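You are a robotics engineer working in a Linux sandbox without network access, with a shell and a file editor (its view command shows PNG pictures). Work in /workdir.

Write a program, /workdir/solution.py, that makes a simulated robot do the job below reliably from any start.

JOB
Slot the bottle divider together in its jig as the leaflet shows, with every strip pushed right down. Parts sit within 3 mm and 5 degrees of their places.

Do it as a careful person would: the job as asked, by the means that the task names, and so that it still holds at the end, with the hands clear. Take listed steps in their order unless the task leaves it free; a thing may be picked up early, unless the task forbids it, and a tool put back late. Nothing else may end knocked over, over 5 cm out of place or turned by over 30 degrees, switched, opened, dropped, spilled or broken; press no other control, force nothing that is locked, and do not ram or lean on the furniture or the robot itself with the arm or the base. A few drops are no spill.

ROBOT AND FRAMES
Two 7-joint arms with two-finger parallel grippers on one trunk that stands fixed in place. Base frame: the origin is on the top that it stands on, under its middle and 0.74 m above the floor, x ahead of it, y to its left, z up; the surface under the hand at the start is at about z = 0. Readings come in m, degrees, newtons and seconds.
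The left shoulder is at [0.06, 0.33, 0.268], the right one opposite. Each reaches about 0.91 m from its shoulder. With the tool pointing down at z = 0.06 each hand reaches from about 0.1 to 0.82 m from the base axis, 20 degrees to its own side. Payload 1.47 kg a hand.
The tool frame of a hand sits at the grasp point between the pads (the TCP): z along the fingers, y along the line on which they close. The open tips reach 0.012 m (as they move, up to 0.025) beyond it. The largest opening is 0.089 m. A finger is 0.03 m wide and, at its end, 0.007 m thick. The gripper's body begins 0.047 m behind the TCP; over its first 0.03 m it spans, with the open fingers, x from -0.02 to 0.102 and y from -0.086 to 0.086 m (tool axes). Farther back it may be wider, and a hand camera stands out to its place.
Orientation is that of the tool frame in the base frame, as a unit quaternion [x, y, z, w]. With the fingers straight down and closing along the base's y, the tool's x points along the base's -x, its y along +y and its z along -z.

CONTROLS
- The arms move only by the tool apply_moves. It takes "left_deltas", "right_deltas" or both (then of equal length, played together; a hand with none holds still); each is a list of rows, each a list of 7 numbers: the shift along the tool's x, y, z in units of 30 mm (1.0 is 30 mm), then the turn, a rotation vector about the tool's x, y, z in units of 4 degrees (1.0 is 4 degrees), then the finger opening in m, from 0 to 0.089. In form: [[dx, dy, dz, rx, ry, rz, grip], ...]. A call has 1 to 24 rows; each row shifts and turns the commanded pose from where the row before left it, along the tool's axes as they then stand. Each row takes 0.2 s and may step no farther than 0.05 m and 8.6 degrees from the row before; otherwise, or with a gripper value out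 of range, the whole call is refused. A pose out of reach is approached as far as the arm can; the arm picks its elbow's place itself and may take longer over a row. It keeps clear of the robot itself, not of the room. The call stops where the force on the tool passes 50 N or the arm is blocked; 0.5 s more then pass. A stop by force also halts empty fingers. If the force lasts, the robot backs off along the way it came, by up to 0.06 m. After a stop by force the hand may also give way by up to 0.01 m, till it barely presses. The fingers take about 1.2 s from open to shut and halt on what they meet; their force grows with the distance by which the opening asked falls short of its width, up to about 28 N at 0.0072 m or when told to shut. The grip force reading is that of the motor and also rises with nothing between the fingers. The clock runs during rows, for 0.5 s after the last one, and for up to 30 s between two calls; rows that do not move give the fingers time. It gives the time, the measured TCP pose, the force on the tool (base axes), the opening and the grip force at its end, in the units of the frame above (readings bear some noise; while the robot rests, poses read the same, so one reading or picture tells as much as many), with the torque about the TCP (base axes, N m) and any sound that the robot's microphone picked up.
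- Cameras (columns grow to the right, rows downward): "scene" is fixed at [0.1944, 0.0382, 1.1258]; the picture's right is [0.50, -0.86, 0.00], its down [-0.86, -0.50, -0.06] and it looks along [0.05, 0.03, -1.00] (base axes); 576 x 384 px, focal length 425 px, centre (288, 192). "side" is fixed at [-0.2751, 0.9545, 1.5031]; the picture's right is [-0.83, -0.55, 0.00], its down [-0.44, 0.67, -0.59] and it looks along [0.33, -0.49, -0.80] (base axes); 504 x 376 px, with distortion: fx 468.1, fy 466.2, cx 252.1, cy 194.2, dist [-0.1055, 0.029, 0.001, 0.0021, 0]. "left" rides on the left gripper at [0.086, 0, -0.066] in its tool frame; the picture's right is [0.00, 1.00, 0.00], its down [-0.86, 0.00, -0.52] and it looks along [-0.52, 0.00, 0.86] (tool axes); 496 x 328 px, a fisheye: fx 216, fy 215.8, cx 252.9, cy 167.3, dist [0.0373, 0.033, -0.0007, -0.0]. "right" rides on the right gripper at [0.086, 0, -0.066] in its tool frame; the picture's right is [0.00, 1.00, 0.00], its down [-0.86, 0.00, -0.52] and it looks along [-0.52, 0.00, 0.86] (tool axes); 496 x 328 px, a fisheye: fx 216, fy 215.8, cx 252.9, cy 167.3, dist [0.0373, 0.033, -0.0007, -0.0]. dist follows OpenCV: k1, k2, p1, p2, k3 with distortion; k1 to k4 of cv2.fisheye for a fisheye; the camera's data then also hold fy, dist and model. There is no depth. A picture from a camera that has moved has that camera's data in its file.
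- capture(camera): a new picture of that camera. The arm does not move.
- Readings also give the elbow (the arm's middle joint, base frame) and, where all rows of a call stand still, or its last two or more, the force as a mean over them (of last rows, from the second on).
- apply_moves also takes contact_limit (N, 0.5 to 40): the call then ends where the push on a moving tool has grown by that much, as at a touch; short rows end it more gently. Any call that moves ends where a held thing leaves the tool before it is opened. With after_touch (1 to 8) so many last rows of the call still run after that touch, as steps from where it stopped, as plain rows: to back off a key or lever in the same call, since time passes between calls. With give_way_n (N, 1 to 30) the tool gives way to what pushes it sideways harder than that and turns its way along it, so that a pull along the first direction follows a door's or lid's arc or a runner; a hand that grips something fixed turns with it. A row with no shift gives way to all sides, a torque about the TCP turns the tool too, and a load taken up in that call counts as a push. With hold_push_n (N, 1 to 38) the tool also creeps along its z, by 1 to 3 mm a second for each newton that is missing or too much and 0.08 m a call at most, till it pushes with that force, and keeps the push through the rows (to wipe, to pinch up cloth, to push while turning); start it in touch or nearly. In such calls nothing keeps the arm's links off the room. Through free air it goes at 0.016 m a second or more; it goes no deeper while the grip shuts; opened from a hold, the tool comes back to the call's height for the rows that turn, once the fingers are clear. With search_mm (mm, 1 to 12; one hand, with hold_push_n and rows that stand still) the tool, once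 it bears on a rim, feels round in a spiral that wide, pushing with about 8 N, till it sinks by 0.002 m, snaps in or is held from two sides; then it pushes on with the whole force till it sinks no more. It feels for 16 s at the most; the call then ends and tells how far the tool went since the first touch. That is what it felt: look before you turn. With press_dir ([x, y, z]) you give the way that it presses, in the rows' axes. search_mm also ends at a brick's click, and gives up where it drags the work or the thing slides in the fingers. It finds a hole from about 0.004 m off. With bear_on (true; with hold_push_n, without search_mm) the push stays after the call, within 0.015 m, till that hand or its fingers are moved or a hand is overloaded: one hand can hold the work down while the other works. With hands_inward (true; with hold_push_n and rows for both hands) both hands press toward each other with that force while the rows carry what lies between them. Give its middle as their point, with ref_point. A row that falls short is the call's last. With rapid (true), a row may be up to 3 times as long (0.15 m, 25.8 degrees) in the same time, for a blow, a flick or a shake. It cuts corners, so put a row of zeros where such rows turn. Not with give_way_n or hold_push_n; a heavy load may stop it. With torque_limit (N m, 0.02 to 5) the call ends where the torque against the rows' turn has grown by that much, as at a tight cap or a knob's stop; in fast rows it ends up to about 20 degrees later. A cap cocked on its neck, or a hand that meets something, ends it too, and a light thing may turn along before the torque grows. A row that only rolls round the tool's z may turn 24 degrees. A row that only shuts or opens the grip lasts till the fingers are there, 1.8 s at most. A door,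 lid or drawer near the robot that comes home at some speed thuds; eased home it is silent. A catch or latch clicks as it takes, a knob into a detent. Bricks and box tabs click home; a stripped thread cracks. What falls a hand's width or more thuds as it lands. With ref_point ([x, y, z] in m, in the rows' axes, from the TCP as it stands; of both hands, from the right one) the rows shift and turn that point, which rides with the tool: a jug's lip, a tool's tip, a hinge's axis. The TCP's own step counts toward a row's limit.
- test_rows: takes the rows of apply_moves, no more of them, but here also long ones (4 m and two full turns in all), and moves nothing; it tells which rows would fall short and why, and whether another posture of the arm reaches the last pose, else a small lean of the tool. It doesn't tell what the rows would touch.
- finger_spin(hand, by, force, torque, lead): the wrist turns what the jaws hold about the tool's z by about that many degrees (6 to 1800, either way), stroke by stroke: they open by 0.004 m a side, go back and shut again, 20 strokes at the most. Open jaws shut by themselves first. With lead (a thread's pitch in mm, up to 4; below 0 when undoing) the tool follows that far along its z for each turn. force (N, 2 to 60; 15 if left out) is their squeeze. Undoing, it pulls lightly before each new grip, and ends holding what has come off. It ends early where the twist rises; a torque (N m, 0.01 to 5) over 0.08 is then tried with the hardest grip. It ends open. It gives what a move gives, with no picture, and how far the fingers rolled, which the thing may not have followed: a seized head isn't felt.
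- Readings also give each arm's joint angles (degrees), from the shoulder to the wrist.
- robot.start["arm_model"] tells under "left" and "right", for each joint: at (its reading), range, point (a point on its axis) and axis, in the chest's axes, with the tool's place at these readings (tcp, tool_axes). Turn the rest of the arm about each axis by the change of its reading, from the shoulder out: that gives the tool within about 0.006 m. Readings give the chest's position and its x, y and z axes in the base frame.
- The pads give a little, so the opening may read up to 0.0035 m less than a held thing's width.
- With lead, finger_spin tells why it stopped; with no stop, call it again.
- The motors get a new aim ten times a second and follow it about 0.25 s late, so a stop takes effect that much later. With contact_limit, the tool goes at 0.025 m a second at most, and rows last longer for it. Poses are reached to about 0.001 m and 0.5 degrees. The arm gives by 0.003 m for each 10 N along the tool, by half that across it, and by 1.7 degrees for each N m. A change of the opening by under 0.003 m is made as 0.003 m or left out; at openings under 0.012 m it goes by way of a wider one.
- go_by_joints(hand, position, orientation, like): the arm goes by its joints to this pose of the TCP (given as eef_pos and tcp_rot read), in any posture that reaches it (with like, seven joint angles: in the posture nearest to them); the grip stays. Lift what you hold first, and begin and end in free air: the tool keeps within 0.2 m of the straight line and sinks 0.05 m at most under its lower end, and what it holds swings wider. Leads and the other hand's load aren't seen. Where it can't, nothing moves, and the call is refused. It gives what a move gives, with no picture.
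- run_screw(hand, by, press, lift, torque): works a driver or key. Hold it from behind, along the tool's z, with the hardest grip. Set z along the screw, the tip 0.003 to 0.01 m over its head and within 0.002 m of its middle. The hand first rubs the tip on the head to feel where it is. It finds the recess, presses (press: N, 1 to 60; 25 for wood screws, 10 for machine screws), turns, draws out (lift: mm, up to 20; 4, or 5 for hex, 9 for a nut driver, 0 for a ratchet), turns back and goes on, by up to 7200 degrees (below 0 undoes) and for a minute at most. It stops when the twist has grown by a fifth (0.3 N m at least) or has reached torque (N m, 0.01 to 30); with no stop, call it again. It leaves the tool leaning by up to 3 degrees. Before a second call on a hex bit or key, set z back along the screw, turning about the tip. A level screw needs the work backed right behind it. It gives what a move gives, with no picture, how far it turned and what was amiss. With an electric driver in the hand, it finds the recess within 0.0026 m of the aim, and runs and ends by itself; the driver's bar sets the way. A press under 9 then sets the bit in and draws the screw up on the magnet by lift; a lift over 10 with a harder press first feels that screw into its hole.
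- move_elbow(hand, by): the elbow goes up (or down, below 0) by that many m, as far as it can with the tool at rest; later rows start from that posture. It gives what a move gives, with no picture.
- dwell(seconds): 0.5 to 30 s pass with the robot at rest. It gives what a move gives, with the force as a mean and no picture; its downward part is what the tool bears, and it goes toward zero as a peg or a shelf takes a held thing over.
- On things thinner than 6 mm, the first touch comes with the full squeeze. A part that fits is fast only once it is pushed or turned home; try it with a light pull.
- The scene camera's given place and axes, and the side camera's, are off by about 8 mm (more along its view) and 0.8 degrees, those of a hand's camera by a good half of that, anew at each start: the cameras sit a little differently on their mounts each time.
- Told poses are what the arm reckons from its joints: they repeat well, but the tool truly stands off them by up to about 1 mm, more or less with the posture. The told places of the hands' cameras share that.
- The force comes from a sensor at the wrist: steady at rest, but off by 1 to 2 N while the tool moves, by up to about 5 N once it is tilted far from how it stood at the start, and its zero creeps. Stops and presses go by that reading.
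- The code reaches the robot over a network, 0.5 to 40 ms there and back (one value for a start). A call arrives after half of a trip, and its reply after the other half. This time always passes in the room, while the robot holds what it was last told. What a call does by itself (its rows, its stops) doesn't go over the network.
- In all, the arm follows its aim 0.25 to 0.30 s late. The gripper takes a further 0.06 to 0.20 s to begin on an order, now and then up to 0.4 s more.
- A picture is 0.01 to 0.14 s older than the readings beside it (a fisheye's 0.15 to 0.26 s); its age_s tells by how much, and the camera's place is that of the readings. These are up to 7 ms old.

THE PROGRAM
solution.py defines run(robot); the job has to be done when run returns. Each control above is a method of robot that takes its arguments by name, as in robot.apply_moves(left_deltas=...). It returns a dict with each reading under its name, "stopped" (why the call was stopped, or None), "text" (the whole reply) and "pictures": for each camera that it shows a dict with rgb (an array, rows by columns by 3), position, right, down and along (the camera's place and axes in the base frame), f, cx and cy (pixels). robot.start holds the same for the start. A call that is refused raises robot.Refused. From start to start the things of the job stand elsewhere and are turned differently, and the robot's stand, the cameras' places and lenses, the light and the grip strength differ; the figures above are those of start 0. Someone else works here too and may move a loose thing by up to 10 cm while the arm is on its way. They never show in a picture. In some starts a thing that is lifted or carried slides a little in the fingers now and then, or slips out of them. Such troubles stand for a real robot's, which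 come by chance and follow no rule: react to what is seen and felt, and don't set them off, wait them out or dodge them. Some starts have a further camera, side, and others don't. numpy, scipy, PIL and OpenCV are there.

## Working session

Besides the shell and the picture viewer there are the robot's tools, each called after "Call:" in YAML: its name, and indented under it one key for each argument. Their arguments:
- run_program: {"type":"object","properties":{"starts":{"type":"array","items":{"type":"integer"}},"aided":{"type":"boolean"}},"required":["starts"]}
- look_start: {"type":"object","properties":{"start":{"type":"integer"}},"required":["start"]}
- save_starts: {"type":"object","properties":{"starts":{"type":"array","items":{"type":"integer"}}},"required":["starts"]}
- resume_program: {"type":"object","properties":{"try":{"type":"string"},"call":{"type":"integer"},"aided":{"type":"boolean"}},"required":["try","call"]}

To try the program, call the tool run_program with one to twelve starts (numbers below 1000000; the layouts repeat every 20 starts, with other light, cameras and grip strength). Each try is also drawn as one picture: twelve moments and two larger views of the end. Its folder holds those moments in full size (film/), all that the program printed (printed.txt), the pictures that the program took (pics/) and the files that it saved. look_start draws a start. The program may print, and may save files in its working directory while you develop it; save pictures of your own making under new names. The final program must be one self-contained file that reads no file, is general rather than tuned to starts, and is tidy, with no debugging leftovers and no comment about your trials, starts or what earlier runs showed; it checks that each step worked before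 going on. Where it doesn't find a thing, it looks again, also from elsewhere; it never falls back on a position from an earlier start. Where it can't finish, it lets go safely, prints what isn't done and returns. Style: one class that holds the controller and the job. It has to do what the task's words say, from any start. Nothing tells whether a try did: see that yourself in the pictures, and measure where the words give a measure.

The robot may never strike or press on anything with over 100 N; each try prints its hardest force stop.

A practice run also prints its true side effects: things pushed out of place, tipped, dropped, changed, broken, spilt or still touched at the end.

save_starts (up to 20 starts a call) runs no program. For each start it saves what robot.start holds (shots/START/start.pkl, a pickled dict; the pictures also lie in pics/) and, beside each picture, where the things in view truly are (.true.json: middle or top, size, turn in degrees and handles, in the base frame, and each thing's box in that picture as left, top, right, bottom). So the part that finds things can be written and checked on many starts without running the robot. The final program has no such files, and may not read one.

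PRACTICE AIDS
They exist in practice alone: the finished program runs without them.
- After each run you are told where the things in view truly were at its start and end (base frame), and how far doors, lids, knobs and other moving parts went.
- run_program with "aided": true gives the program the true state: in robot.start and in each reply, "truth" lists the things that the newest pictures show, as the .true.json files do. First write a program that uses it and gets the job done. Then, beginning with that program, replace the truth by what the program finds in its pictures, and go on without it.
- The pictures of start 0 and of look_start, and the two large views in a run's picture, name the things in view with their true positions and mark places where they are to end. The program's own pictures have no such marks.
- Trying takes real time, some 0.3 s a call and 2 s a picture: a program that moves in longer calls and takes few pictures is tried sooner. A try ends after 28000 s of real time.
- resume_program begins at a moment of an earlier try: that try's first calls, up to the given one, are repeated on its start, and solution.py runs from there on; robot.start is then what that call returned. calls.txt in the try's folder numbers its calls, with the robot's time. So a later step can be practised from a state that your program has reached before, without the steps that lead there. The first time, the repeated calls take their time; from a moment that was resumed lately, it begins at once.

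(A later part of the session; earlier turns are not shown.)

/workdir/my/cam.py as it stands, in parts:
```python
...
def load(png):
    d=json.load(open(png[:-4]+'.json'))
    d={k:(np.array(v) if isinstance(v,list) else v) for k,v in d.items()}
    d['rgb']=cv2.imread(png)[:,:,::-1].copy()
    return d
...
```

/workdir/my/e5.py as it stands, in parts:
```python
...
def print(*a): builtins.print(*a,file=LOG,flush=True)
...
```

```bash
cd /workdir && cat src/a_geometry.py && cat src/b_vision.py
```

```text
"""Slot the bottle divider together in its jig.

The five long strips go into the jig's combs with their slots up, then the seven
short strips go across them with their slots down. Jig, racks and strips are
found by matching their edges in the pictures, which also calibrates the hand
cameras. A strip that slips is searched for, picked up and stood in its rack again.
"""
from functools import lru_cache
from itertools import product
from types import SimpleNamespace

import cv2
import numpy as np
from numpy.linalg import inv, norm
from scipy.ndimage import gaussian_filter1d, maximum_filter
from scipy.spatial import ConvexHull, cKDTree
from scipy.spatial.transform import Rotation

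# Sizes of the parts, in m. A strip's frame has x along it and z towards the edge that ends up on top.
PITCH, THICK, HEIGHT, SLOT = 0.045, 0.003, 0.07, 0.0038
DECK = 0.012                     # top of the jig's plate and of the racks' bases
SEAT = DECK + HEIGHT / 2         # middle of a strip that is right down
TOP = DECK + HEIGHT
EDGE_STEP = 0.004                # spacing of the points along a model's edges
DIRECTIONS = 12                  # edge directions told apart in a picture

HANDS = ('left', 'right')
SIDE = {'left': 1, 'right': -1}
OTHER = {'left': 'right', 'right': 'left'}
GAP = 0.02                       # finger opening that fits between neighbouring strips
GRIP_HEIGHT = 0.023              # TCP above the middle of a strip held by its faces
CARRY_HEIGHT = TOP + 0.025 + HEIGHT / 2
TRAVEL_HEIGHT = 0.2


class Setback(Exception):
    """A step did not work out; the job looks again and retries."""


def pose(x=0.0, y=0.0, z=0.0, roll=0.0, pitch=0.0, yaw=0.0):
    """A 4 x 4 pose from metres and degrees."""
    frame = np.eye(4)
    frame[:3, :3] = Rotation.from_euler('xyz', [roll, pitch, yaw], degrees=True).as_matrix()
    frame[:3, 3] = x, y, z
    return frame


DOWN = pose(pitch=180)           # fingers down, closing along y, camera towards the robot


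def from_vector(vector):
    """A pose from a shift and a rotation vector."""
    frame = np.eye(4)
    frame[:3, :3] = Rotation.from_rotvec(vector[3:]).as_matrix()
    frame[:3, 3] = vector[:3]
    return frame


def between(first, second):
    """Shift and rotation vector that lead from one pose to another, in the first one's axes."""
    frame = inv(first) @ second
    return np.r_[frame[:3, 3], Rotation.from_matrix(frame[:3, :3]).as_rotvec()]


def moved(frame, points):
    return points @ frame[:3, :3].T + frame[:3, 3]


def at_height(frame, height):
    return pose(z=height - frame[2, 3]) @ frame


def heading(frame):
    return np.degrees(np.arctan2(frame[1, 0], frame[0, 0]))


def spread(shifts, turns):
    """Tolerances along and about three axes, from mm and degrees."""
    return np.r_[np.broadcast_to(shifts, 3) * 1e-3, np.radians(np.broadcast_to(turns, 3))]


def centred(count, pitch):
    return (np.arange(count) - (count - 1) / 2) * pitch


def grid(*axes):
    return np.stack(np.meshgrid(*axes, indexing='ij'), -1)


def prism(outline, axis, low, high, pieces=None):
    """Edges and convex solids of an outline drawn out along an axis."""
    def rims(polygon):
        return [np.insert(np.array(polygon, float), axis, level, axis=1) for level in (low, high)]

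    near, far = rims(outline)
    edges = [*zip(near, np.roll(near, 1, 0)), *zip(far, np.roll(far, 1, 0)), *zip(near, far)]
    return edges, [np.vstack(rims(piece)) for piece in pieces or [outline]]


def box(xs, ys, zs):
    return prism([(xs[0], ys[0]), (xs[1], ys[0]), (xs[1], ys[1]), (xs[0], ys[1])], 2, *zs)


def comb(slots, end, levels, chamfer, axis, low, high):
    """A row of chamfered slots; levels are those of its back, the slots' roots and the teeth's tips."""
    back, root, tip = levels
    shoulder = tip - np.sign(tip - root) * chamfer[1]

    def flank(slot, side):
        wall = slot + side * SLOT / 2
        return [(wall, root), (wall, shoulder), (wall + side * chamfer[0], tip)]

    rising = [[(-end, root), (-end, tip)]] + [flank(slot, 1) for slot in slots]
    falling = [flank(slot, -1)[::-1] for slot in slots] + [[(end, tip), (end, root)]]
    pieces = [up + down for up, down in zip(rising, falling)]
    outline = [(-end, back)] + sum(pieces, [])[1:-1] + [(end, back)]
    if back != root:
        pieces.append([(-end, back), (-end, root), (end, root), (end, back)])
    return prism(outline, axis, low, high, pieces)


def make_shape(parts):
    """Points and tangents along the parts' edges, and the planes that bound their solids."""
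    points, tangents, planes = [], [], []
    for edges, solids in parts:
        for start, end in edges:
            length = norm(end - start)
            count = int(length / EDGE_STEP + 0.2)
            points += [start + (end - start) * (i + 0.5) / count for i in range(count)]
            tangents += [(end - start) / length] * count
        for corners in solids:
            planes.append(np.resize(np.unique(ConvexHull(corners).equations.round(7), axis=0), (8, 4)))
    points = np.array(points)
    return SimpleNamespace(points=points, tangents=np.array(tangents), planes=np.array(planes),
                           low=points.min(0), high=points.max(0))


def make_body(shape, frame, **more):
    return SimpleNamespace(shape=shape, pose=frame, **more)


def jig_shape():
    parts = [box((-0.1395, 0.1395), (-0.1925, 0.1925), (0, DECK))]
    wall = np.array([(0.1755, DECK), (0.1755, 0.042), (0.1805, 0.049), (0.1875, 0.049), (0.1875, DECK)])
    for side in (-1, 1):
        parts.append(comb(centred(5, PITCH), 0.1075, (DECK, DECK, 0.044), (0.005, 0.007),
                          1, side * 0.1536, side * 0.1755))
        parts.append(prism(wall * (side, 1), 0, -0.1075, 0.1075))
    return make_shape(parts)


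def rack_shape(slots, length, comb_at):
    half = slots[-1] + 0.0195
    parts = [box((-length / 2 - 0.005, length / 2 + 0.005), (-half, half), (0, DECK))]
    for middle in (-comb_at, comb_at):
        parts.append(comb(slots, half - 0.0017, (DECK, DECK, 0.042), (0.005, 0.007),
                          0, middle - 0.008, middle + 0.008))
    return make_shape(parts)


def strip_shape(length, slot_count, slots_up):
    levels = np.array([-HEIGHT / 2, -0.0006, HEIGHT / 2]) * (1 if slots_up else -1)
    return make_shape([comb(centred(slot_count, PITCH), length / 2, levels, (0.006, 0.01),
                            1, -THICK / 2, THICK / 2)])


def finger_reach(opening):
    """How far the finger tips stand beyond the TCP; they swing on links."""
    return np.sqrt(0.055 ** 2 - (opening / 2 - 0.009) ** 2) - 0.0299


@lru_cache(maxsize=None)
def gripper_shape(opening):
    """Fingers, links, body, wrist and camera in the tool frame."""
    inner, tip = opening / 2, finger_reach(opening)
    parts = [box((-0.037, 0.037), (-0.053, 0.053), (-0.19, -0.046)),
             box((-0.06, 0.06), (-0.06, 0.06), (-0.3, -0.15)),
             box((-0.057, -0.037), (-0.02, 0.02), (-0.12, -0.075)),
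             box((0.068, 0.104), (-0.018, 0.018), (-0.1, -0.054))]
    links = np.array([(0, -0.038), (0.014, -0.038), (0.05, -0.058), (0.042, -0.085), (0, -0.085)]) + (inner, tip)
    for side in (-1, 1):
        parts.append(box((-0.016, 0.016), (side * inner, side * (inner + 0.007)), (tip - 0.038, tip)))
        parts.append(box((-0.012, 0.012), (side * inner, side * (inner + 0.0125)), (tip - 0.038, tip - 0.008)))
        parts.append(prism(links * (side, 1), 0, -0.017, 0.017))
    return make_shape(parts)


def hidden(eye, points, bodies):
    """Which points the bodies hide from the eye."""
    covered = np.zeros(len(points), bool)
    for body in bodies:
        to_body = inv(body.pose)
        origin, ends = moved(to_body, eye), moved(to_body, points)
        rays = ends - origin + 1e-12
        low, high = (body.shape.low - origin) / rays, (body.shape.high - origin) / rays
        near = np.minimum(low, high).max(1).clip(0, None) < np.maximum(low, high).min(1).clip(None, 1)
        near = np.flatnonzero(near & ~covered)
        for planes in body.shape.planes:
            first = planes[:, :3] @ origin + planes[:, 3] + 2e-4
            if first.max() > 0 and len(near):
                last = ends[near] @ planes[:, :3].T + planes[:, 3] + 2e-4
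                crossing = first / (first - last + 1e-12)
                enter = np.where(first > 0, np.where(last > 0, 2, crossing), 0).max(1)
                leave = np.where((first <= 0) & (last > 0), crossing, 1).min(1)
                covered[near[enter < leave]] = True
    return covered


def distance(points, body, limit):
    """Least distance from the points to the body's solids, below zero inside; at most limit."""
    local = moved(inv(body.pose), points)
    local = local[((local > body.shape.low - limit) & (local < body.shape.high + limit)).all(1)]
    if not len(local):
        return limit
    planes = body.shape.planes
    return min(limit, (planes[..., :3] @ local.T + planes[..., 3:]).max(1).min())


def clearance(body, others, limit=0.01):
    """Least distance from a body to the others and to the bench; at most limit."""
    points = moved(body.pose, body.shape.points)
    gaps = [limit, points[:, 2].min()]
    for other in others:
        gaps += [distance(points, other, limit), distance(moved(other.pose, other.shape.points), body, limit)]
    return min(gaps)


def make_view(picture, mount, gripper=None):
    """A picture with its camera; mount and tweak correct the place that the camera is told to have."""
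    told = np.eye(4)
    axes = np.array([picture['right'], picture['down'], picture['along']], float).T
    told[:3, :3] = Rotation.from_matrix(axes).as_matrix()
    told[:3, 3] = picture['position']
    return SimpleNamespace(picture=picture, image=picture['rgb'].astype(np.float32), told=told, mount=mount,
                           tweak=SimpleNamespace(pose=np.eye(4)), masks=[gripper] if gripper else [])


def eye_of(view):
    return view.told @ view.mount.pose @ view.tweak.pose


def to_pixels(view, local):
    """Pixels of points given in the camera's frame."""
    lens = view.picture
    x, y, z = local[..., 0], local[..., 1], local[..., 2]
    if lens.get('model') == 'fisheye':
        radius = np.sqrt(x * x + y * y) + 1e-9
        angle = np.arctan2(radius, z)
        square, k = angle * angle, lens['dist']
        scale = angle * (1 + square * (k[0] + square * (k[1] + square * (k[2] + square * k[3])))) / radius
    else:
        depth = np.maximum(z, 1e-3)
        square, k = np.minimum((x * x + y * y) / depth ** 2, 2), lens.get('dist', (0, 0))
        scale = (1 + square * (k[0] + square * k[1])) / depth
    return np.stack([lens['cx'] + lens['f'] * x * scale, lens['cy'] + lens.get('fy', lens['f']) * y * scale], -1)


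def project(view, points):
    return to_pixels(view, moved(inv(eye_of(view)), points))


def in_picture(view, pixels):
    rows, columns = view.image.shape[:2]
    x, y = pixels[..., 0], pixels[..., 1]
    inside = (x > 3) & (x < columns - 4) & (y > 3) & (y < rows - 4)
    if view.picture.get('model') == 'fisheye':
        inside &= np.hypot(x - view.picture['cx'], y - view.picture['cy']) < 0.51 * columns
    return inside


def look_up(view, table, pixels, *layer):
    """Values of a picture-sized table at the pixels; zero outside the picture."""
    inside = in_picture(view, pixels)
    x, y = (np.where(inside, pixels[..., i] + 0.5, 0).astype(np.intp) for i in (0, 1))
    return table[(*layer, y, x)] * inside


def colour_masks(view):
    """Where the picture shows the combs' blue, the strips' brown and the plate's white."""
    red, green, blue = cv2.GaussianBlur(view.image, (0, 0), 0.8).transpose(2, 0, 1) + 4
    is_blue = (blue > 1.3 * red) & (blue > 1.15 * green)
    is_brown = (red > 1.3 * blue) & (red > 1.07 * green)
    is_white = (np.maximum(green, blue) < 1.12 * red) & ~is_brown & (green > 70)
    return SimpleNamespace(blue=is_blue, brown=is_brown, white=is_white)


def direction_of(steps):
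    return np.round(np.arctan2(steps[..., 1], steps[..., 0]) / np.pi * DIRECTIONS).astype(np.intp) % DIRECTIONS


def edge_pixels(view):
    """One mask for each direction, of the thinned edges that run about that way."""
    image = cv2.GaussianBlur(np.log(view.image + 25), (0, 0), 0.7)
    dx, dy = cv2.Scharr(image, -1, 1, 0) / 32, cv2.Scharr(image, -1, 0, 1) / 32
    xx, yy, xy = (cv2.GaussianBlur(part.sum(2), (0, 0), 0.6) for part in (dx * dx, dy * dy, dx * dy))
    strength = np.sqrt(np.hypot(xx - yy, 2 * xy))
    across = np.arctan2(2 * xy, xx - yy) / 2
    y, x = np.indices(strength.shape, np.float32)
    ridge = strength > max(0.022, 2.5 * np.percentile(strength[view.image.sum(2) > 60], 30))
    for side in (-1, 1):
        ridge &= strength >= cv2.remap(strength, x + side * np.cos(across), y + side * np.sin(across), cv2.INTER_LINEAR)
    runs = (across / np.pi + 0.5) * DIRECTIONS
    return np.array([ridge & (np.abs((runs - way + DIRECTIONS / 2) % DIRECTIONS - DIRECTIONS / 2) < 1.1)
                     for way in range(DIRECTIONS)])


def nearness(edges, blur):
    """For each direction, a table that is 1 on those edges and fades within blur pixels."""
    gaps = [cv2.distanceTransform((~mask).astype(np.uint8), cv2.DIST_L2, 3) for mask in edges]
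    return np.exp(-0.5 * (np.minimum(gaps, 5 * blur) / blur) ** 2).astype(np.float32)


def support(view, table, points, tangents):
    """The table's values for edge points, each in the direction that it has in the picture."""
    to_eye = inv(eye_of(view)).astype(np.float32)
    local = moved(to_eye, points.astype(np.float32))
    pixels = to_pixels(view, local)
    steps = to_pixels(view, local + EDGE_STEP * tangents.astype(np.float32) @ to_eye[:3, :3].T) - pixels
    return look_up(view, table, pixels, direction_of(steps))


def support_of_poses(view, table, points, tangents, frames):
    """Mean support for a set of edge points in each of many poses."""
    means = []
    for batch in np.array_split(frames, len(frames) * len(points) // 200000 + 1):
        turns = batch[:, :3, :3].transpose(0, 2, 1)
        means.append(support(view, table, points @ turns + batch[:, None, :3, 3], tangents @ turns).mean(1))
    return np.concatenate(means)


def visible_edges(view, body, scene):
    """The body's edge points that the view shows: their numbers, pixels and steps along the edge."""
    points = moved(body.pose, body.shape.points)
    pixels = project(view, points)
    steps = project(view, points + EDGE_STEP * body.shape.tangents @ body.pose[:3, :3].T) - pixels
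    index = np.flatnonzero(in_picture(view, pixels) & (norm(steps, axis=1) > 1))
    index = index[~hidden(eye_of(view)[:3, 3], points[index], scene + view.masks)]
    return index, pixels[index], steps[index]


def unexplained(view, edges, scene):
    """The edges that remain when those of the scene's bodies are taken away."""
    known = np.zeros(edges.shape, np.uint8)
    for body in scene:
        _, pixels, steps = visible_edges(view, body, scene)
        strokes = np.round(np.stack([pixels - 0.6 * steps, pixels + 0.6 * steps], 1) * 16).astype(np.int32)
        ways = direction_of(steps)
        for way in range(DIRECTIONS):
            alike = (ways - way + 1) % DIRECTIONS < 3
            cv2.polylines(known[way], list(strokes[alike]), False, 1, 2, shift=4)
    return edges & (known == 0)


def match_edges(view, body, scene, radius):
    """Pairs the body's visible edge points with the colour steps within radius pixels of them."""
    index, pixels, steps = visible_edges(view, body, scene)
    if len(index) < 5:
        return None
    along = steps / norm(steps, axis=1, keepdims=True)
    across = along[:, ::-1] * (1, -1)
    offsets = np.arange(-radius - 2, radius + 2.1, 0.5)
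    profile = 0
    for shift in (-1, 0, 1):
        spots = ((pixels + shift * along)[:, None] + offsets[:, None] * across[:, None]).astype(np.float32)
        profile = profile + cv2.remap(view.image, spots[..., 0], spots[..., 1], cv2.INTER_LINEAR) / 3
    slope = 2 * norm(gaussian_filter1d(profile, 1.0, axis=1, order=1), axis=2)
    before, here, after, offsets = slope[:, 2:-4], slope[:, 3:-3], slope[:, 4:-2], offsets[3:-3]
    peaks = here * ((here >= before) & (here >= after)) * (1 - 0.6 * (offsets / (radius + 0.5)) ** 2)
    best = np.arange(len(index)), peaks.argmax(1)
    before, here, after = before[best], here[best], after[best]
    found = offsets[best[1]] + 0.25 * (before - after) / np.minimum(before - 2 * here + after, -1e-6)
    weight = np.minimum(here / 20, 1) ** 2 * (peaks[best] > 3)

    # An edge that has another one close beside it is measured less exactly.
    first, second = cKDTree(pixels).query_pairs(3.0, output_type='ndarray').T
    apart = np.abs(((pixels[first] - pixels[second]) * across[first]).sum(1))
    beside = (apart > 0.5) & (np.abs((along[first] * along[second]).sum(1)) > 0.8)
    weight[np.union1d(first[beside], second[beside])] *= 0.2
    return SimpleNamespace(view=view, body=body, points=body.shape.points[index], across=across, weight=weight,
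                           pixels=pixels + found[:, None] * across)


def linearise(match):
    """A match's misfits in pixels, and how they change as the body or the camera moves."""
    to_eye = inv(eye_of(match.view)) @ match.body.pose
    local = moved(to_eye, match.points)

    def misfit(points):
        return ((to_pixels(match.view, points) - match.pixels) * match.across).sum(1)

    errors = misfit(local)
    slope = np.stack([misfit(local + 1e-5 * axis) - errors for axis in np.eye(3)], 1) / 1e-5
    body_slope = slope @ to_eye[:3, :3]
    return errors, np.c_[body_slope, np.cross(match.points, body_slope)], -np.c_[slope, np.cross(local, slope)]


def fit(views, bodies, scene, free, radii):
    """Lays the bodies' edges on those in the views.

    free lists (thing, tolerances): bodies, camera mounts or views' tweaks whose pose may change.
    """
    anchors = [thing.pose.copy() for thing, _ in free]
    places = {id(thing): slice(6 * i, 6 * i + 6) for i, (thing, _) in enumerate(free)}
    stiffness = np.concatenate([tolerances for _, tolerances in free]) ** -2.0
    for radius in radii:
        matches = [match for view in views for body in bodies if (match := match_edges(view, body, scene, radius))]
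        for _ in range(4):
            normal = np.diag(stiffness)
            pull = -stiffness * np.concatenate([between(old, thing.pose) for old, (thing, _) in zip(anchors, free)])
            for match in matches:
                errors, by_body, by_eye = linearise(match)
                weight = match.weight / (1 + (errors / max(0.35, radius / 4)) ** 2)
                terms = [(places[id(thing)], slopes) for thing, slopes in
                         ((match.body, by_body), (match.view.mount, by_eye), (match.view.tweak, by_eye))
                         if id(thing) in places]
                for place, slopes in terms:
                    pull[place] -= slopes.T @ (weight * errors)
                    for other_place, other_slopes in terms:
                        normal[place, other_place] += slopes.T @ (other_slopes * weight[:, None])
            change = np.linalg.solve(normal, pull)
            for thing, _ in free:
                thing.pose = thing.pose @ from_vector(change[places[id(thing)]])


def agreement(views, body, scene):
    """The share of the body's visible edge points that lie on edges in the pictures, and their number."""
    hits = []
    for view in views:
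        if not hasattr(view, 'on_edge'):
            view.on_edge = nearness(edge_pixels(view), 1.3) > 0.4
        _, pixels, steps = visible_edges(view, body, scene)
        hits += list(look_up(view, view.on_edge, pixels, direction_of(steps)))
    return np.sum(hits) / max(len(hits), 1), len(hits)
```

```bash
cd /workdir && cat my/base.py my/e4.py my/t1.py my/mont.py
```

```text
import numpy as np, pickle, cv2
from scipy.spatial.transform import Rotation as Rot
np.set_printoptions(suppress=True,linewidth=200)
DOWN=np.diag([-1.,1.,-1.])
def down(yaw=0,pitch=0,roll=0):
    return Rot.from_euler('z',yaw,degrees=True).as_matrix()@DOWN@Rot.from_euler('yx',[pitch,roll],degrees=True).as_matrix()
class B:
    def __init__(s,robot):
        s.r=robot; s.last=robot.start; s.grip={'left':0.089,'right':0.089}; s.log=[]
        s.cmd={h:s.pose(h) for h in s.grip}
    def pose(s,h):
        return np.array(s.last[h+'_eef_pos']),Rot.from_quat(s.last[h+'_tcp_rot']).as_matrix()
    def rows(s,p0,R0,p1,R1,g,step=0.04,astep=8.0):
        rv=Rot.from_matrix(R0.T@R1).as_rotvec()
        n=max(1,int(np.ceil(max(np.linalg.norm(p1-p0)/step,np.degrees(np.linalg.norm(rv))/astep))))
        out=[]
        for i in range(n):
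            R=R0@Rot.from_rotvec(rv*i/n).as_matrix()
            out.append([*(R.T@(p1-p0)/n/0.03),*(np.degrees(rv)/n/4),g])
        return [[float(v) for v in r] for r in out]
    def rep(s,h,tag=''):
        p,R=s.cmd[h];p2,R2=s.pose(h)
        print(tag,h[0],np.round(p*1e3,1),'err',np.round((p2-p)*1e3,1),'ang',np.round(np.degrees(Rot.from_matrix(R2@R.T).as_rotvec()),2),'F',s.last[h+'_contact_force'],'T',s.last[h+'_torque'],'op',s.last[h+'_opening'],s.last[h+'_grip_force'],'t',s.last['time'],(s.last['stopped'] or '')[:70],*[l for l in s.last['text'].split('\n') if 'sound' in l or 'heard' in l])
    def go(s,h,p=None,R=None,g=None,step=0.04,hold=0,tag='go',**kw):
        p0,R0=s.cmd[h]
        if R is None:R=R0
        if p is None:p=p0
        if g is not None:s.grip[h]=g
        rows=s.rows(p0,R0,np.array(p,float),R,s.grip[h],step)+[[0,0,0,0,0,0,s.grip[h]]]*hold
        for i in range(0,len(rows),24):
            s.last=s.r.apply_moves(**{h+'_deltas':rows[i:i+24]},**kw)
            if s.last['stopped']:break
        s.cmd[h]=(np.array(p,float),R)
        s.rep(h,tag)
        if s.last['stopped']: s.cmd[h]=s.pose(h)
        return s.last
    def dwell(s,h,t=0.5):
        s.last=s.r.dwell(seconds=t);s.rep(h,'  dwell')
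    def cap(s,c,tag=''):
        r=s.r.capture(camera=c)
        s.log.append((tag,c,r,s.last))
        return r
    def save(s):
        pickle.dump(s.log,open('log.pkl','wb'))
import builtins
LOG=open('log.txt','w')
def print(*a): builtins.print(*a,file=LOG,flush=True)
def things(r,name): return [t for t in r.get('truth',[]) if t['name'].startswith(name)]
def run(robot):
    b=B(robot)
    L=sorted(things(robot.start,'long'),key=lambda t:t['centre'][1]);S=sorted(things(robot.start,'short'),key=lambda t:-t['centre'][1])
    J=np.array([np.median([t['centre'][0] for t in S])-0.005,S[0]['centre'][1]+0.237])
    prev={}
    def near(h,name,tag):
        p,R=b.pose(h);T=things(b.last,name)
        t=min(T,key=lambda t:np.linalg.norm(np.array(t['centre'])-p+[0,0,0.035]))
        rel=R.T@(t['centre']-p)*1e3
        print('     truth',t['centre'],t['yaw'],t['tilt'],t['foot_top_z'],'rel',np.round(rel,1))
        if tag!='grip' and (np.abs(rel-prev['rel']).max()>1.6 or t['tilt']!=prev['tilt']): print('SLIP',tag,name,np.round(rel-prev['rel'],1),t['tilt'],b.last['time'])
        prev.update(rel=rel,tilt=t['tilt'])
        if b.last[h+'_opening']<0.001 or b.last['stopped']:
            print('DROP',tag,b.last['text']); b.dwell(h,1); b.cap('scene');b.cap('left');r=b.cap('right');print('DROP',[(t['centre'],t['yaw'],t['tilt']) for t in things(r,name)]); raise StopIteration
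        return rel
    def allp(): return [(t['name'][:3],t['centre'],t['yaw'],t['tilt']) for t in b.last['truth']]
    def cur(t,name):
        u=min(things(b.last,name),key=lambda u:abs(u['centre'][1]-t['centre'][1]))
        if np.abs(np.array(u['centre'])-t['centre']).max()>0.0015:print('MOVED',t,u,b.last['time'])
        return np.array(u['centre'])
    try:
      b.go('right',[J[0],J[1]-0.33,0.25],down(0),0.02)
      b.go('left',[J[0],J[1]+0.33,0.25],down(0),0.02)
      b.cap('scene')
      for h,name,T in(('left','long',L),('right','short',S)):
        for k,t in enumerate(T):
            c=np.array(t['centre']);print(name,k)
            off=0.0225*(name=='short')
            b.go(h,[c[0]+off,c[1],0.14],down(0),0.02)
            c=cur(t,name)
            b.go(h,[c[0]+off,c[1],0.076])
            b.go(h,g=0.0,hold=1);cur(t,name);near(h,name,'grip')
            b.go(h,[c[0]+off,c[1],0.18]);near(h,name,'lift')
            if name=='long':
                p=np.array([J[0]+0.045*(2-k),J[1],0.18]);R=down(90)
                b.go(h,[c[0],c[1]-0.1,0.18]);near(h,name,'carry')
            else: p=np.array([J[0]+off,J[1]+0.045*(3-k),0.18]);R=down(0)
            b.go(h,p,R);near(h,name,'carry2')
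            p[2]=0.13 if name=='long' else 0.16
            b.go(h,p);rel=near(h,name,'lower')
            p-=R[:,0]*(rel[0]/1e3-off)
            b.go(h,p);near(h,name,'align')
            p[2]=0.047+rel[2]/1e3-0.001
            b.go(h,p,step=0.01);near(h,name,'insert')
            b.go(h,g=0.02,hold=1)
            p[2]=0.14;b.go(h,p)
        b.go(h,[J[0],J[1]+(0.33 if h=='left' else -0.33),0.25],down(0))
    except StopIteration: pass
    print('LEAF',things(robot.start,'leaf'),things(b.last,'leaf'))
import sys,time,pickle
exec(open('src/a_geometry.py').read()+open('src/b_vision.py').read())
np.set_printoptions(suppress=True,linewidth=200,precision=2)
log=pickle.load(open('runs/004_start0/log.pkl','rb'))
mounts={h:SimpleNamespace(pose=np.eye(4)) for h in HANDS}
def V(l):
    _,h,r,last=l;T=np.eye(4);T[:3,:3]=Rotation.from_quat(last[h+'_tcp_rot']).as_matrix();T[:3,3]=last[h+'_eef_pos']
    return make_view(r['pictures'][h],mounts[h],make_body(gripper_shape(round(last[h+'_opening'],3)),T))
views=[V(log[i]) for i in(0,1,3,5,13,14,15,17)]
jig=make_body(jig_shape(),pose(0.284,0.066,0,yaw=1))
scene=[jig]
t=time.time()
fit(views,[jig],scene,[(jig,spread((20,20,.01),(.001,.001,5)))]+[(m,spread(6,.6)) for m in mounts.values()],(10,8,6,4,3))
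print(time.time()-t,between(np.eye(4),jig.pose)*1e3,[between(np.eye(4),m.pose)*1e3 for m in mounts.values()],agreement(views,jig,scene))
fit(views,[jig],scene,[(jig,spread((20,20,.01),(.001,.001,5)))]+[(m,spread(6,.6)) for m in mounts.values()]+[(v.tweak,spread(.4,.06)) for v in views],(2,1.5))
print(time.time()-t,between(np.eye(4),jig.pose)*1e3,[between(np.eye(4),m.pose)*1e3 for m in mounts.values()],agreement(views,jig,scene))
for v in views:print(between(np.eye(4),v.tweak.pose)*1e3,agreement([v],jig,scene))
import colorsys
ims=[]
for v in (views[1],views[6]):
    e=edge_pixels(v);im=(v.image[:,:,::-1]*0.6).astype(np.uint8);im[e.any(0)]=(0,255,255);im[unexplained(v,e,scene).any(0)]=(0,0,255);ims.append(cv2.resize(im,None,fx=1.8,fy=1.8,interpolation=0))
cv2.imwrite('my/a.png',np.hstack(ims))
import sys,cv2,numpy as np
def mont(files,out,cols=2,scale=1.0):
    ims=[cv2.imread(f) if isinstance(f,str) else f for f in files]
    ims=[cv2.resize(i,None,fx=scale,fy=scale,interpolation=cv2.INTER_CUBIC if scale>1 else cv2.INTER_AREA) for i in ims]
    h=max(i.shape[0] for i in ims);w=max(i.shape[1] for i in ims)
    rows=(len(ims)+cols-1)//cols
    M=np.zeros((rows*h,cols*w,3),np.uint8)
    for k,i in enumerate(ims):
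        M[k//cols*h:k//cols*h+i.shape[0],k%cols*w:k%cols*w+i.shape[1]]=i
    cv2.imwrite(out,M)
if __name__=='__main__':
    mont(sys.argv[4:],sys.argv[1],int(sys.argv[2]),float(sys.argv[3]))
```

View /workdir/start0/pics/000_scene.png

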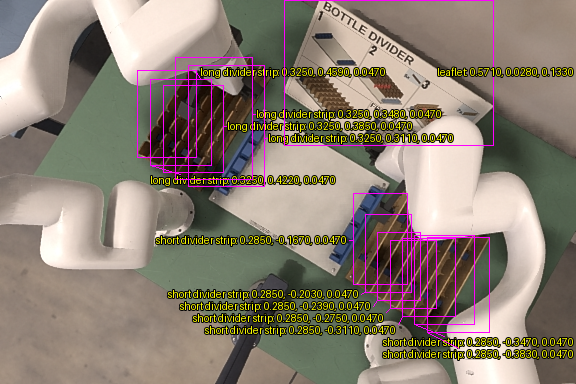

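```bash
cd /workdir && ls runs shots/0 shots/0/pics && python3 my/mont.py my/a.png 2 1.3 shots/0/pics/*left.png shots/0/pics/*right.png shots/0/pics/*side.png shots/0/pics/*scene.png; cat my/e3.py | head -60
```

```text
runs:
002_start0
003_start0
004_start0
005_start0
006_start1
006_start10
006_start2
006_start3
006_start4
006_start5
006_start6
006_start7
006_start8
006_start9
007_start0

shots/0:
pics
start.pkl

shots/0/pics:
000_left.json
000_left.png
000_left.true.json
000_right.json
000_right.png
000_right.true.json
000_scene.json
000_scene.png
000_scene.true.json
000_side.json
000_side.png
000_side.true.json
def things(r,name): return [t for t in r.get('truth',[]) if t['name'].startswith(name)] if isinstance(r.get('truth'),list) else [t for t in r['truth']['things'] if t['name'].startswith(name)]
def run(robot):
    b=B(robot)
    print(type(robot.start['truth']), str(robot.start['truth'])[:300])
    L=sorted(things(robot.start,'long'),key=lambda t:t['centre'][1]);S=sorted(things(robot.start,'short'),key=lambda t:-t['centre'][1])
    J=np.array([S[3]['centre'][0]-0.005,S[3]['centre'][1]+0.345])
    def near(h,name):
        p=b.pose(h)[0];T=things(b.last,name)
        t=min(T,key=lambda t:np.linalg.norm(np.array(t['centre'])-p+[0,0,0.035]))
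        print('     truth',t['centre'],t['yaw'],t['tilt'],t['foot_top_z'],'rel',np.round((t['centre']-p)*1e3,1))
    b.go('right',[J[0],J[1]-0.33,0.25],down(0),0.02)
    for k,t in enumerate(L):
        h='left';c=np.array(t['centre']);print('LONG',k)
        b.go(h,[c[0],c[1],0.14],down(0),0.02,hold=1)
        b.go(h,[c[0],c[1],0.076],hold=1)
        b.go(h,g=0.0,hold=3);near(h,'long')
        b.go(h,[c[0],c[1],0.18]);near(h,'long')
        x=J[0]+0.045*(2-k)
        b.go(h,[c[0],c[1]-0.1,0.18])
        b.go(h,[x,J[1],0.18],down(90),hold=1);near(h,'long')
        if k in(0,3): b.cap('left');b.cap('right')
        b.go(h,[x,J[1],0.122],hold=1);near(h,'long')
        for z in (0.112,0.104,0.096,0.088,0.080,0.076,0.074):
            b.go(h,[x,J[1],z],step=0.004)
            if b.last[h+'_contact_force'][2]>20:break
        near(h,'long')
        b.go(h,g=0.02,hold=2);near(h,'long')
        b.go(h,[x,J[1],0.14]);near(h,'long')
    b.cap('left')
    b.go('left',[J[0],J[1]+0.33,0.25],down(0))
    for k,t in enumerate(S):
        h='right';c=np.array(t['centre']);print('SHORT',k)
        off=0.0225 if k%2==0 else 0; zg=0.076 if off else 0.088
        b.go(h,[c[0]+off,c[1],0.14],down(0),0.02,hold=1)
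        b.go(h,[c[0]+off,c[1],zg],hold=1)
        b.go(h,g=0.0,hold=3);near(h,'short')
        b.go(h,[c[0]+off,c[1],zg+0.1]);near(h,'short')
        y=J[1]+0.045*(3-k)
        b.go(h,[J[0]+off,y,zg+0.1],hold=1);near(h,'short')
        if k in(0,3): b.cap('left');b.cap('right')
        for dz in (0.075,0.065,0.055,0.048,0.042,0.036,0.028,0.020,0.012,0.004,0.0,-0.002):
            if not off and dz<0.02:break
            b.go(h,[J[0]+off,y,zg+dz],step=0.004)
            if b.last[h+'_contact_force'][2]>30:break
        near(h,'short')
        b.go(h,g=0.02,hold=2);near(h,'short')
        b.go(h,[J[0],y,0.14]);near(h,'short')
        b.go(h,g=0.0,hold=2)
        b.go(h,[J[0],y,0.10],step=0.004,contact_limit=15);near(h,'short')
        b.go(h,[J[0],y,0.14]);near(h,'short')
    b.cap('right')
    b.go('right',[J[0],J[1]-0.33,0.25],down(0),0.02)
    b.save()
```

View /workdir/my/a.png

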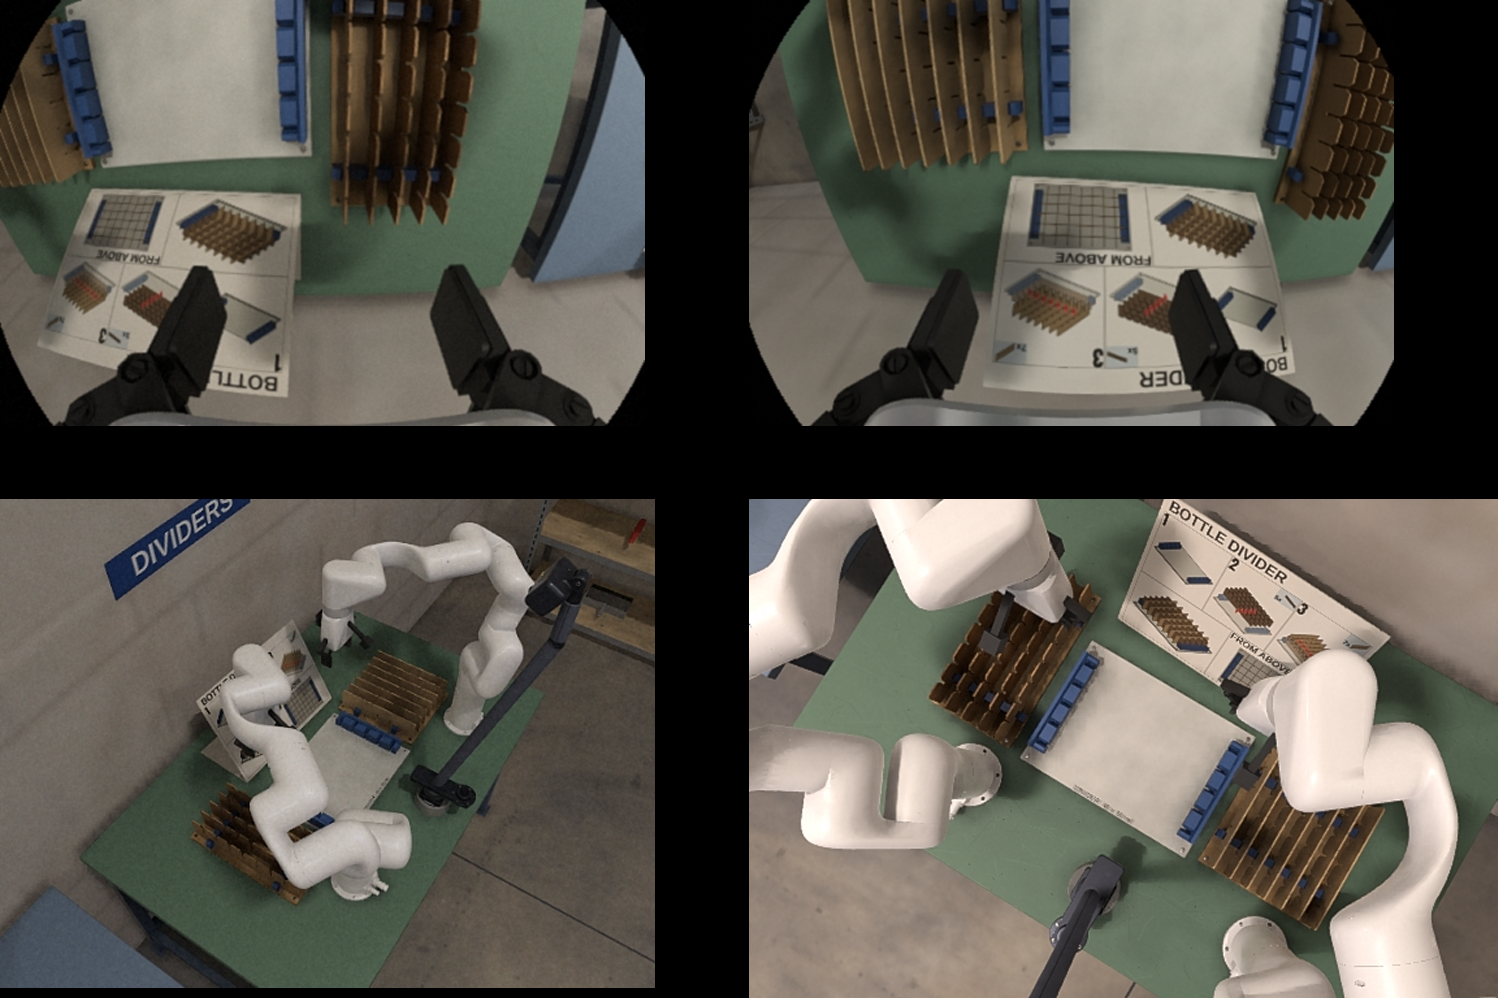

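```bash
cd /workdir && export OMP_NUM_THREADS=1 && python3 -c "
import pickle,numpy as np
from scipy.spatial.transform import Rotation as R
for f in ['runs/004_start0/log.pkl','runs/007_start0/log.pkl']:
    print(f)
    for i,(tag,h,r,last) in enumerate(pickle.load(open(f,'rb'))):
        if h in('left','right'):
            p=r['pictures'][h]
            print(i,tag,h,last[h+'_eef_pos'],np.round(R.from_quat(last[h+'_tcp_rot']).as_euler('zyx',degrees=True)),last[h+'_opening'],np.round(p['position'],3))
        else: print(i,tag,h)
for s in range(20):
    st=pickle.load(open(f'shots/{s}/start.pkl','rb'))
    print(s,st['left_eef_pos'],st['right_eef_pos'],st['left_tcp_rot'],list(st['pictures']), np.round(st['pictures']['scene']['position'],2),round(st['pictures']['scene']['f']),st['pictures']['scene'].get('model'),st['pictures']['scene']['rgb'].shape)
"

```

```text
runs/004_start0/log.pkl
0  right [0.3011, 0.0691, 0.2702] [-180.    0. -180.] 0.0 [0.215 0.068 0.336]
1  right [0.2998, 0.0694, 0.15] [ 180.    0. -180.] 0.0 [0.214 0.068 0.216]
2  right [0.3001, -0.0602, 0.1205] [ 180.    0. -180.] 0.0 [ 0.214 -0.061  0.186]
3  right [0.2805, 0.0004, 0.1198] [-90.  -0. 180.] 0.0 [0.28  0.086 0.186]
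4  right [0.28, -0.07, 0.1197] [-90.  -0. 180.] 0.0 [0.28  0.016 0.186]
5  right [0.28, 0.0002, 0.2499] [-90.   0. 180.] 0.0 [0.28  0.086 0.316]
6  right [0.2807, 0.0703, 0.2505] [-180.   -0.  180.] 0.0 [0.195 0.07  0.317]
7  right [0.2807, 0.1201, 0.2499] [  90.    0. -180.] 0.0 [0.281 0.033 0.316]
8  right [0.2801, 0.1192, 0.1202] [  90.    0. -180.] 0.0 [0.28  0.032 0.186]
9  right [0.2804, 0.0701, 0.1] [-180.    0.  180.] 0.0 [0.194 0.07  0.166]
10  right [0.2837, -0.25, 0.2504] [ 180.   -0. -180.] 0.0 [ 0.198 -0.251  0.317]
11  right [0.2848, -0.3499, 0.2497] [-180.   -0. -180.] 0.0 [ 0.199 -0.351  0.316]
12  left [0.3194, 0.3844, 0.2693] [-180.   -0. -180.] 0.0 [0.232 0.384 0.336]
13  left [0.2992, 0.0694, 0.268] [-180.   -0. -180.] 0.0 [0.212 0.069 0.335]
14  left [0.2987, 0.0701, 0.1492] [-180.   -0. -180.] 0.0 [0.212 0.07  0.216]
15  left [0.2789, 0.1393, 0.1188] [  90.   -0. -180.] 0.0 [0.278 0.052 0.185]
16  left [0.2785, 0.1996, 0.1191] [  90.   -0. -180.] 0.0 [0.278 0.113 0.186]
17  left [0.2788, 0.1391, 0.2489] [  90.   -0. -180.] 0.0 [0.278 0.052 0.315]
18  left [0.2783, 0.0692, 0.2491] [ 180.   -0. -180.] 0.0 [0.191 0.068 0.316]
19  left [0.2785, 0.0193, 0.2491] [ -90.    0. -180.] 0.0 [0.278 0.105 0.316]
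20  left [0.2776, 0.0202, 0.1186] [ -90.    0. -180.] 0.0 [0.277 0.106 0.185]
runs/007_start0/log.pkl
0 grip20 left [0.3592, 0.1203, 0.2402] [-180.   -0.  105.] 0.0 [0.272 0.184 0.258]
1 grip0 left [0.3592, 0.1203, 0.2402] [-180.   -0.  105.] 0.0 [0.272 0.184 0.257]
2 own right [0.2998, -0.1002, 0.2597] [-90.  -0. 180.] 0.0 [ 0.3   -0.014  0.326]
3 grip45 left [0.3592, 0.1203, 0.2402] [-180.   -0.  105.] 0.0 [0.272 0.184 0.257]
4 own right [0.2998, -0.1002, 0.2596] [-90.  -0. 180.] 0.0452 [ 0.3   -0.014  0.326]
5 grip70 left [0.3592, 0.1203, 0.2402] [-180.   -0.  105.] 0.0 [0.272 0.184 0.257]
6 own right [0.2998, -0.1002, 0.2596] [-90.  -0. 180.] 0.0704 [ 0.3   -0.014  0.326]
7 grip80 left [0.3592, 0.1203, 0.2402] [-180.   -0.  105.] 0.0 [0.272 0.184 0.257]
8 own right [0.2998, -0.1002, 0.2595] [-90.  -0. 180.] 0.0804 [ 0.3   -0.014  0.326]
9 grip89 left [0.3592, 0.1203, 0.2402] [-180.   -0.  105.] 0.0 [0.272 0.184 0.257]
10 own right [0.2998, -0.1002, 0.2595] [-90.  -0. 180.] 0.0888 [ 0.3   -0.014  0.325]
11 gripside left [0.3592, 0.1203, 0.2402] [-180.   -0.  105.] 0.0 [0.272 0.184 0.258]
12 long0 left [0.3447, 0.2312, 0.1999] [ 180.    0. -180.] 0.02 [0.258 0.23  0.266]
13 long0 left [0.2942, 0.2013, 0.1498] [ 180.    0. -155.] 0.02 [0.207 0.172 0.21 ]
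14 long0 left [0.3546, 0.3618, 0.2497] [-180.   -0. -180.] 0.02 [0.268 0.361 0.317]
15 long2 left [0.3441, 0.3051, 0.2002] [180.  -0. 180.] 0.02 [0.257 0.305 0.267]
16 long2 left [0.2941, 0.2758, 0.1502] [-180.    0. -155.] 0.02 [0.207 0.248 0.21 ]
17 long2 left [0.354, 0.4357, 0.2501] [-180.    0. -180.] 0.02 [0.267 0.435 0.316]
18 held left [0.234, 0.0709, 0.1306] [  90.    0. -180.] 0.0028 [ 0.234 -0.016  0.197]
19 watch right [0.3, -0.2998, 0.2489] [-180.    0.  180.] 0.02 [ 0.214 -0.3    0.315]
20 long4 left [0.3438, 0.3803, 0.2001] [180.  -0. 180.] 0.02 [0.257 0.38  0.267]
21 long4 left [0.2941, 0.3495, 0.1502] [ 180.   -0. -155.] 0.02 [0.207 0.321 0.21 ]
22 long4 left [0.3541, 0.5099, 0.25] [-180.    0. -180.] 0.02 [0.267 0.509 0.316]
23 longempty left [0.3239, 0.3862, 0.2202] [180.   0. 180.] 0.02 [0.237 0.385 0.286]
24 longempty left [0.3238, 0.2863, 0.2002] [180.   0. 180.] 0.02 [0.237 0.286 0.267]
25 longempty left [0.324, 0.4263, 0.2004] [ 90.  -0. 180.] 0.02 [0.323 0.34  0.267]
26 longempty left [0.3236, 0.2864, 0.1411] [ 90.  -0. 180.] 0.02 [0.323 0.2   0.208]
27 longempty left [0.3737, 0.4363, 0.1198] [180.  -0. 180.] 0.02 [0.287 0.436 0.187]
28 short0 right [0.3043, -0.087, 0.1993] [-180.   -0.  180.] 0.02 [ 0.218 -0.088  0.265]
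29 short0 right [0.2547, -0.0572, 0.1494] [-180.   -0.  155.] 0.02 [ 0.169 -0.03   0.21 ]
30 short0 right [0.315, -0.2171, 0.249] [180.   0. 180.] 0.02 [ 0.229 -0.218  0.315]
31 short2 right [0.3053, -0.1588, 0.2002] [ 180.    0. -180.] 0.02 [ 0.219 -0.16   0.266]
32 short2 right [0.2553, -0.1291, 0.1504] [-180.    0.  155.] 0.02 [ 0.169 -0.102  0.21 ]
33 short2 right [0.3149, -0.2894, 0.2503] [ 180.   -0. -180.] 0.02 [ 0.229 -0.291  0.317]
34 held right [0.3017, 0.0693, 0.1604] [ 180.   -0. -180.] 0.0028 [0.216 0.068 0.227]
35 watch left [0.3293, 0.3015, 0.2405] [180.  -0. 145.] 0.02 [0.242 0.338 0.295]
36 short6 right [0.303, -0.3041, 0.2018] [-180.   -0. -180.] 0.02 [ 0.217 -0.305  0.268]
37 short6 right [0.2536, -0.2745, 0.1518] [-180.   -0.  155.] 0.02 [ 0.168 -0.247  0.212]
38 short6 right [0.3136, -0.4351, 0.2514] [ 180.    0. -180.] 0.02 [ 0.227 -0.436  0.318]
39 shortempty right [0.2835, -0.2761, 0.2218] [-180.    0.  180.] 0.02 [ 0.197 -0.277  0.288]
40 shortempty right [0.2838, -0.1761, 0.2017] [180.   0. 180.] 0.02 [ 0.198 -0.177  0.268]
41 shortempty right [0.284, -0.3166, 0.2018] [-90.   0. 180.] 0.02 [ 0.284 -0.231  0.268]
42 shortempty right [0.2833, -0.1767, 0.1418] [-90.   0. 180.] 0.02 [ 0.284 -0.091  0.208]
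43 shortempty right [0.3342, -0.3263, 0.1217] [ 180.   -0. -180.] 0.02 [ 0.248 -0.327  0.188]
0 [0.3646, 0.2854, 0.3471] [0.3841, -0.0759, 0.3352] [0.0, 1.0, 0.0, 0.0] ['scene', 'right', 'left', 'side'] [0.19 0.04 1.13] 425 None (384, 576, 3)
1 [0.3801, 0.0943, 0.3257] [0.4, -0.2319, 0.3151] [0.0, 1.0, 0.0, 0.0] ['scene', 'right', 'left', 'side'] [0.09 0.01 1.1 ] 528 None (384, 576, 3)
2 [0.3898, 0.0379, 0.3184] [0.399, -0.2347, 0.3157] [0.0, 1.0, 0.0, 0.0] ['scene', 'right', 'left', 'side'] [ 0.63 -0.31  1.05] 402 None (384, 576, 3)
3 [0.3732, 0.1189, 0.3213] [0.3998, -0.233, 0.3296] [-0.001, 1.0, 0.001, 0.0] ['scene', 'right', 'left', 'side'] [-0.04  0.11  1.06] 526 None (384, 576, 3)
4 [0.4467, 0.1206, 0.2854] [0.4018, -0.2295, 0.3074] [0.0, 1.0, 0.0, -0.001] ['scene', 'right', 'left', 'side'] [-0.01  0.07  1.06] 528 None (384, 576, 3)
5 [0.3666, 0.1377, 0.3548] [0.4177, -0.1995, 0.2666] [-0.001, 1.0, 0.0, 0.0] ['scene', 'right', 'left', 'side'] [0.11 0.02 1.11] 461 None (384, 576, 3)
6 [0.3589, 0.155, 0.3325] [0.4487, -0.1137, 0.2774] [0.001, 1.0, 0.0, 0.0] ['scene', 'right', 'left', 'side'] [-0.04  0.14  1.07] 528 None (384, 576, 3)
7 [0.3807, 0.091, 0.3573] [0.3912, -0.2463, 0.3185] [0.0, 1.0, 0.002, 0.001] ['scene', 'right', 'left', 'side'] [ 0.09 -0.07  1.12] 458 None (384, 576, 3)
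8 [0.3808, 0.0891, 0.3349] [0.4046, -0.2238, 0.3288] [0.0, 1.0, 0.0, 0.0] ['scene', 'right', 'left', 'side'] [-0.19 -0.06  1.38] 528 None (384, 576, 3)
9 [0.3776, 0.103, 0.335] [0.4167, -0.2016, 0.2883] [-0.001, 1.0, 0.0, 0.0] ['scene', 'right', 'left', 'side'] [ 0.   -0.03  1.08] 493 None (384, 576, 3)
10 [0.4313, 0.1676, 0.2651] [0.4092, -0.2169, 0.2873] [0.0, 1.0, 0.0, 0.0] ['scene', 'right', 'left', 'side'] [0.08 0.04 1.1 ] 500 None (384, 576, 3)
11 [0.4899, 0.1091, 0.2628] [0.3918, -0.246, 0.2934] [-0.001, 1.0, 0.0, 0.001] ['scene', 'right', 'left', 'side'] [ 0.01 -0.    1.07] 528 None (384, 576, 3)
12 [0.3778, 0.1035, 0.3099] [0.3442, -0.1857, 0.3399] [0.0, 1.0, 0.0, 0.0] ['scene', 'right', 'left', 'side'] [ 0.11 -0.14  1.12] 528 None (384, 576, 3)
13 [0.3789, 0.0995, 0.2992] [0.3519, -0.171, 0.3382] [0.0, 1.0, 0.0, 0.0] ['scene', 'right', 'left', 'side'] [ 0.56 -0.14  1.1 ] 438 None (384, 576, 3)
14 [0.3675, 0.1353, 0.3544] [0.3953, -0.24, 0.3267] [0.0, 1.0, 0.0, 0.0] ['scene', 'right', 'left', 'side'] [ 0.   -0.05  1.09] 504 None (384, 576, 3)
15 [0.4338, 0.1613, 0.2635] [0.3514, -0.1726, 0.3637] [-0.001, 1.0, -0.001, 0.0] ['scene', 'right', 'left', 'side'] [ 0.08 -0.03  1.12] 467 None (384, 576, 3)
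16 [0.4285, 0.1751, 0.2756] [0.3983, -0.2361, 0.3229] [0.0, 1.0, 0.0, 0.001] ['scene', 'right', 'left', 'side'] [-0.09 -0.01  0.78] 246 None (384, 576, 3)
17 [0.4924, 0.3052, 0.2582] [0.3671, -0.137, 0.3072] [-0.001, 1.0, 0.001, 0.0] ['scene', 'right', 'left', 'side'] [-0.02  0.09  1.07] 502 None (384, 576, 3)
18 [0.36, 0.1536, 0.3425] [0.4455, -0.1247, 0.2776] [0.0, 1.0, 0.0, 0.0] ['scene', 'right', 'left', 'side'] [-0.09  0.    0.78] 264 None (384, 576, 3)
19 [0.3807, 0.0891, 0.3479] [0.3351, -0.2028, 0.3512] [-0.001, 1.0, 0.0, 0.0] ['scene', 'right', 'left', 'side'] [ 0.11 -0.05  1.1 ] 488 None (384, 576, 3)
```

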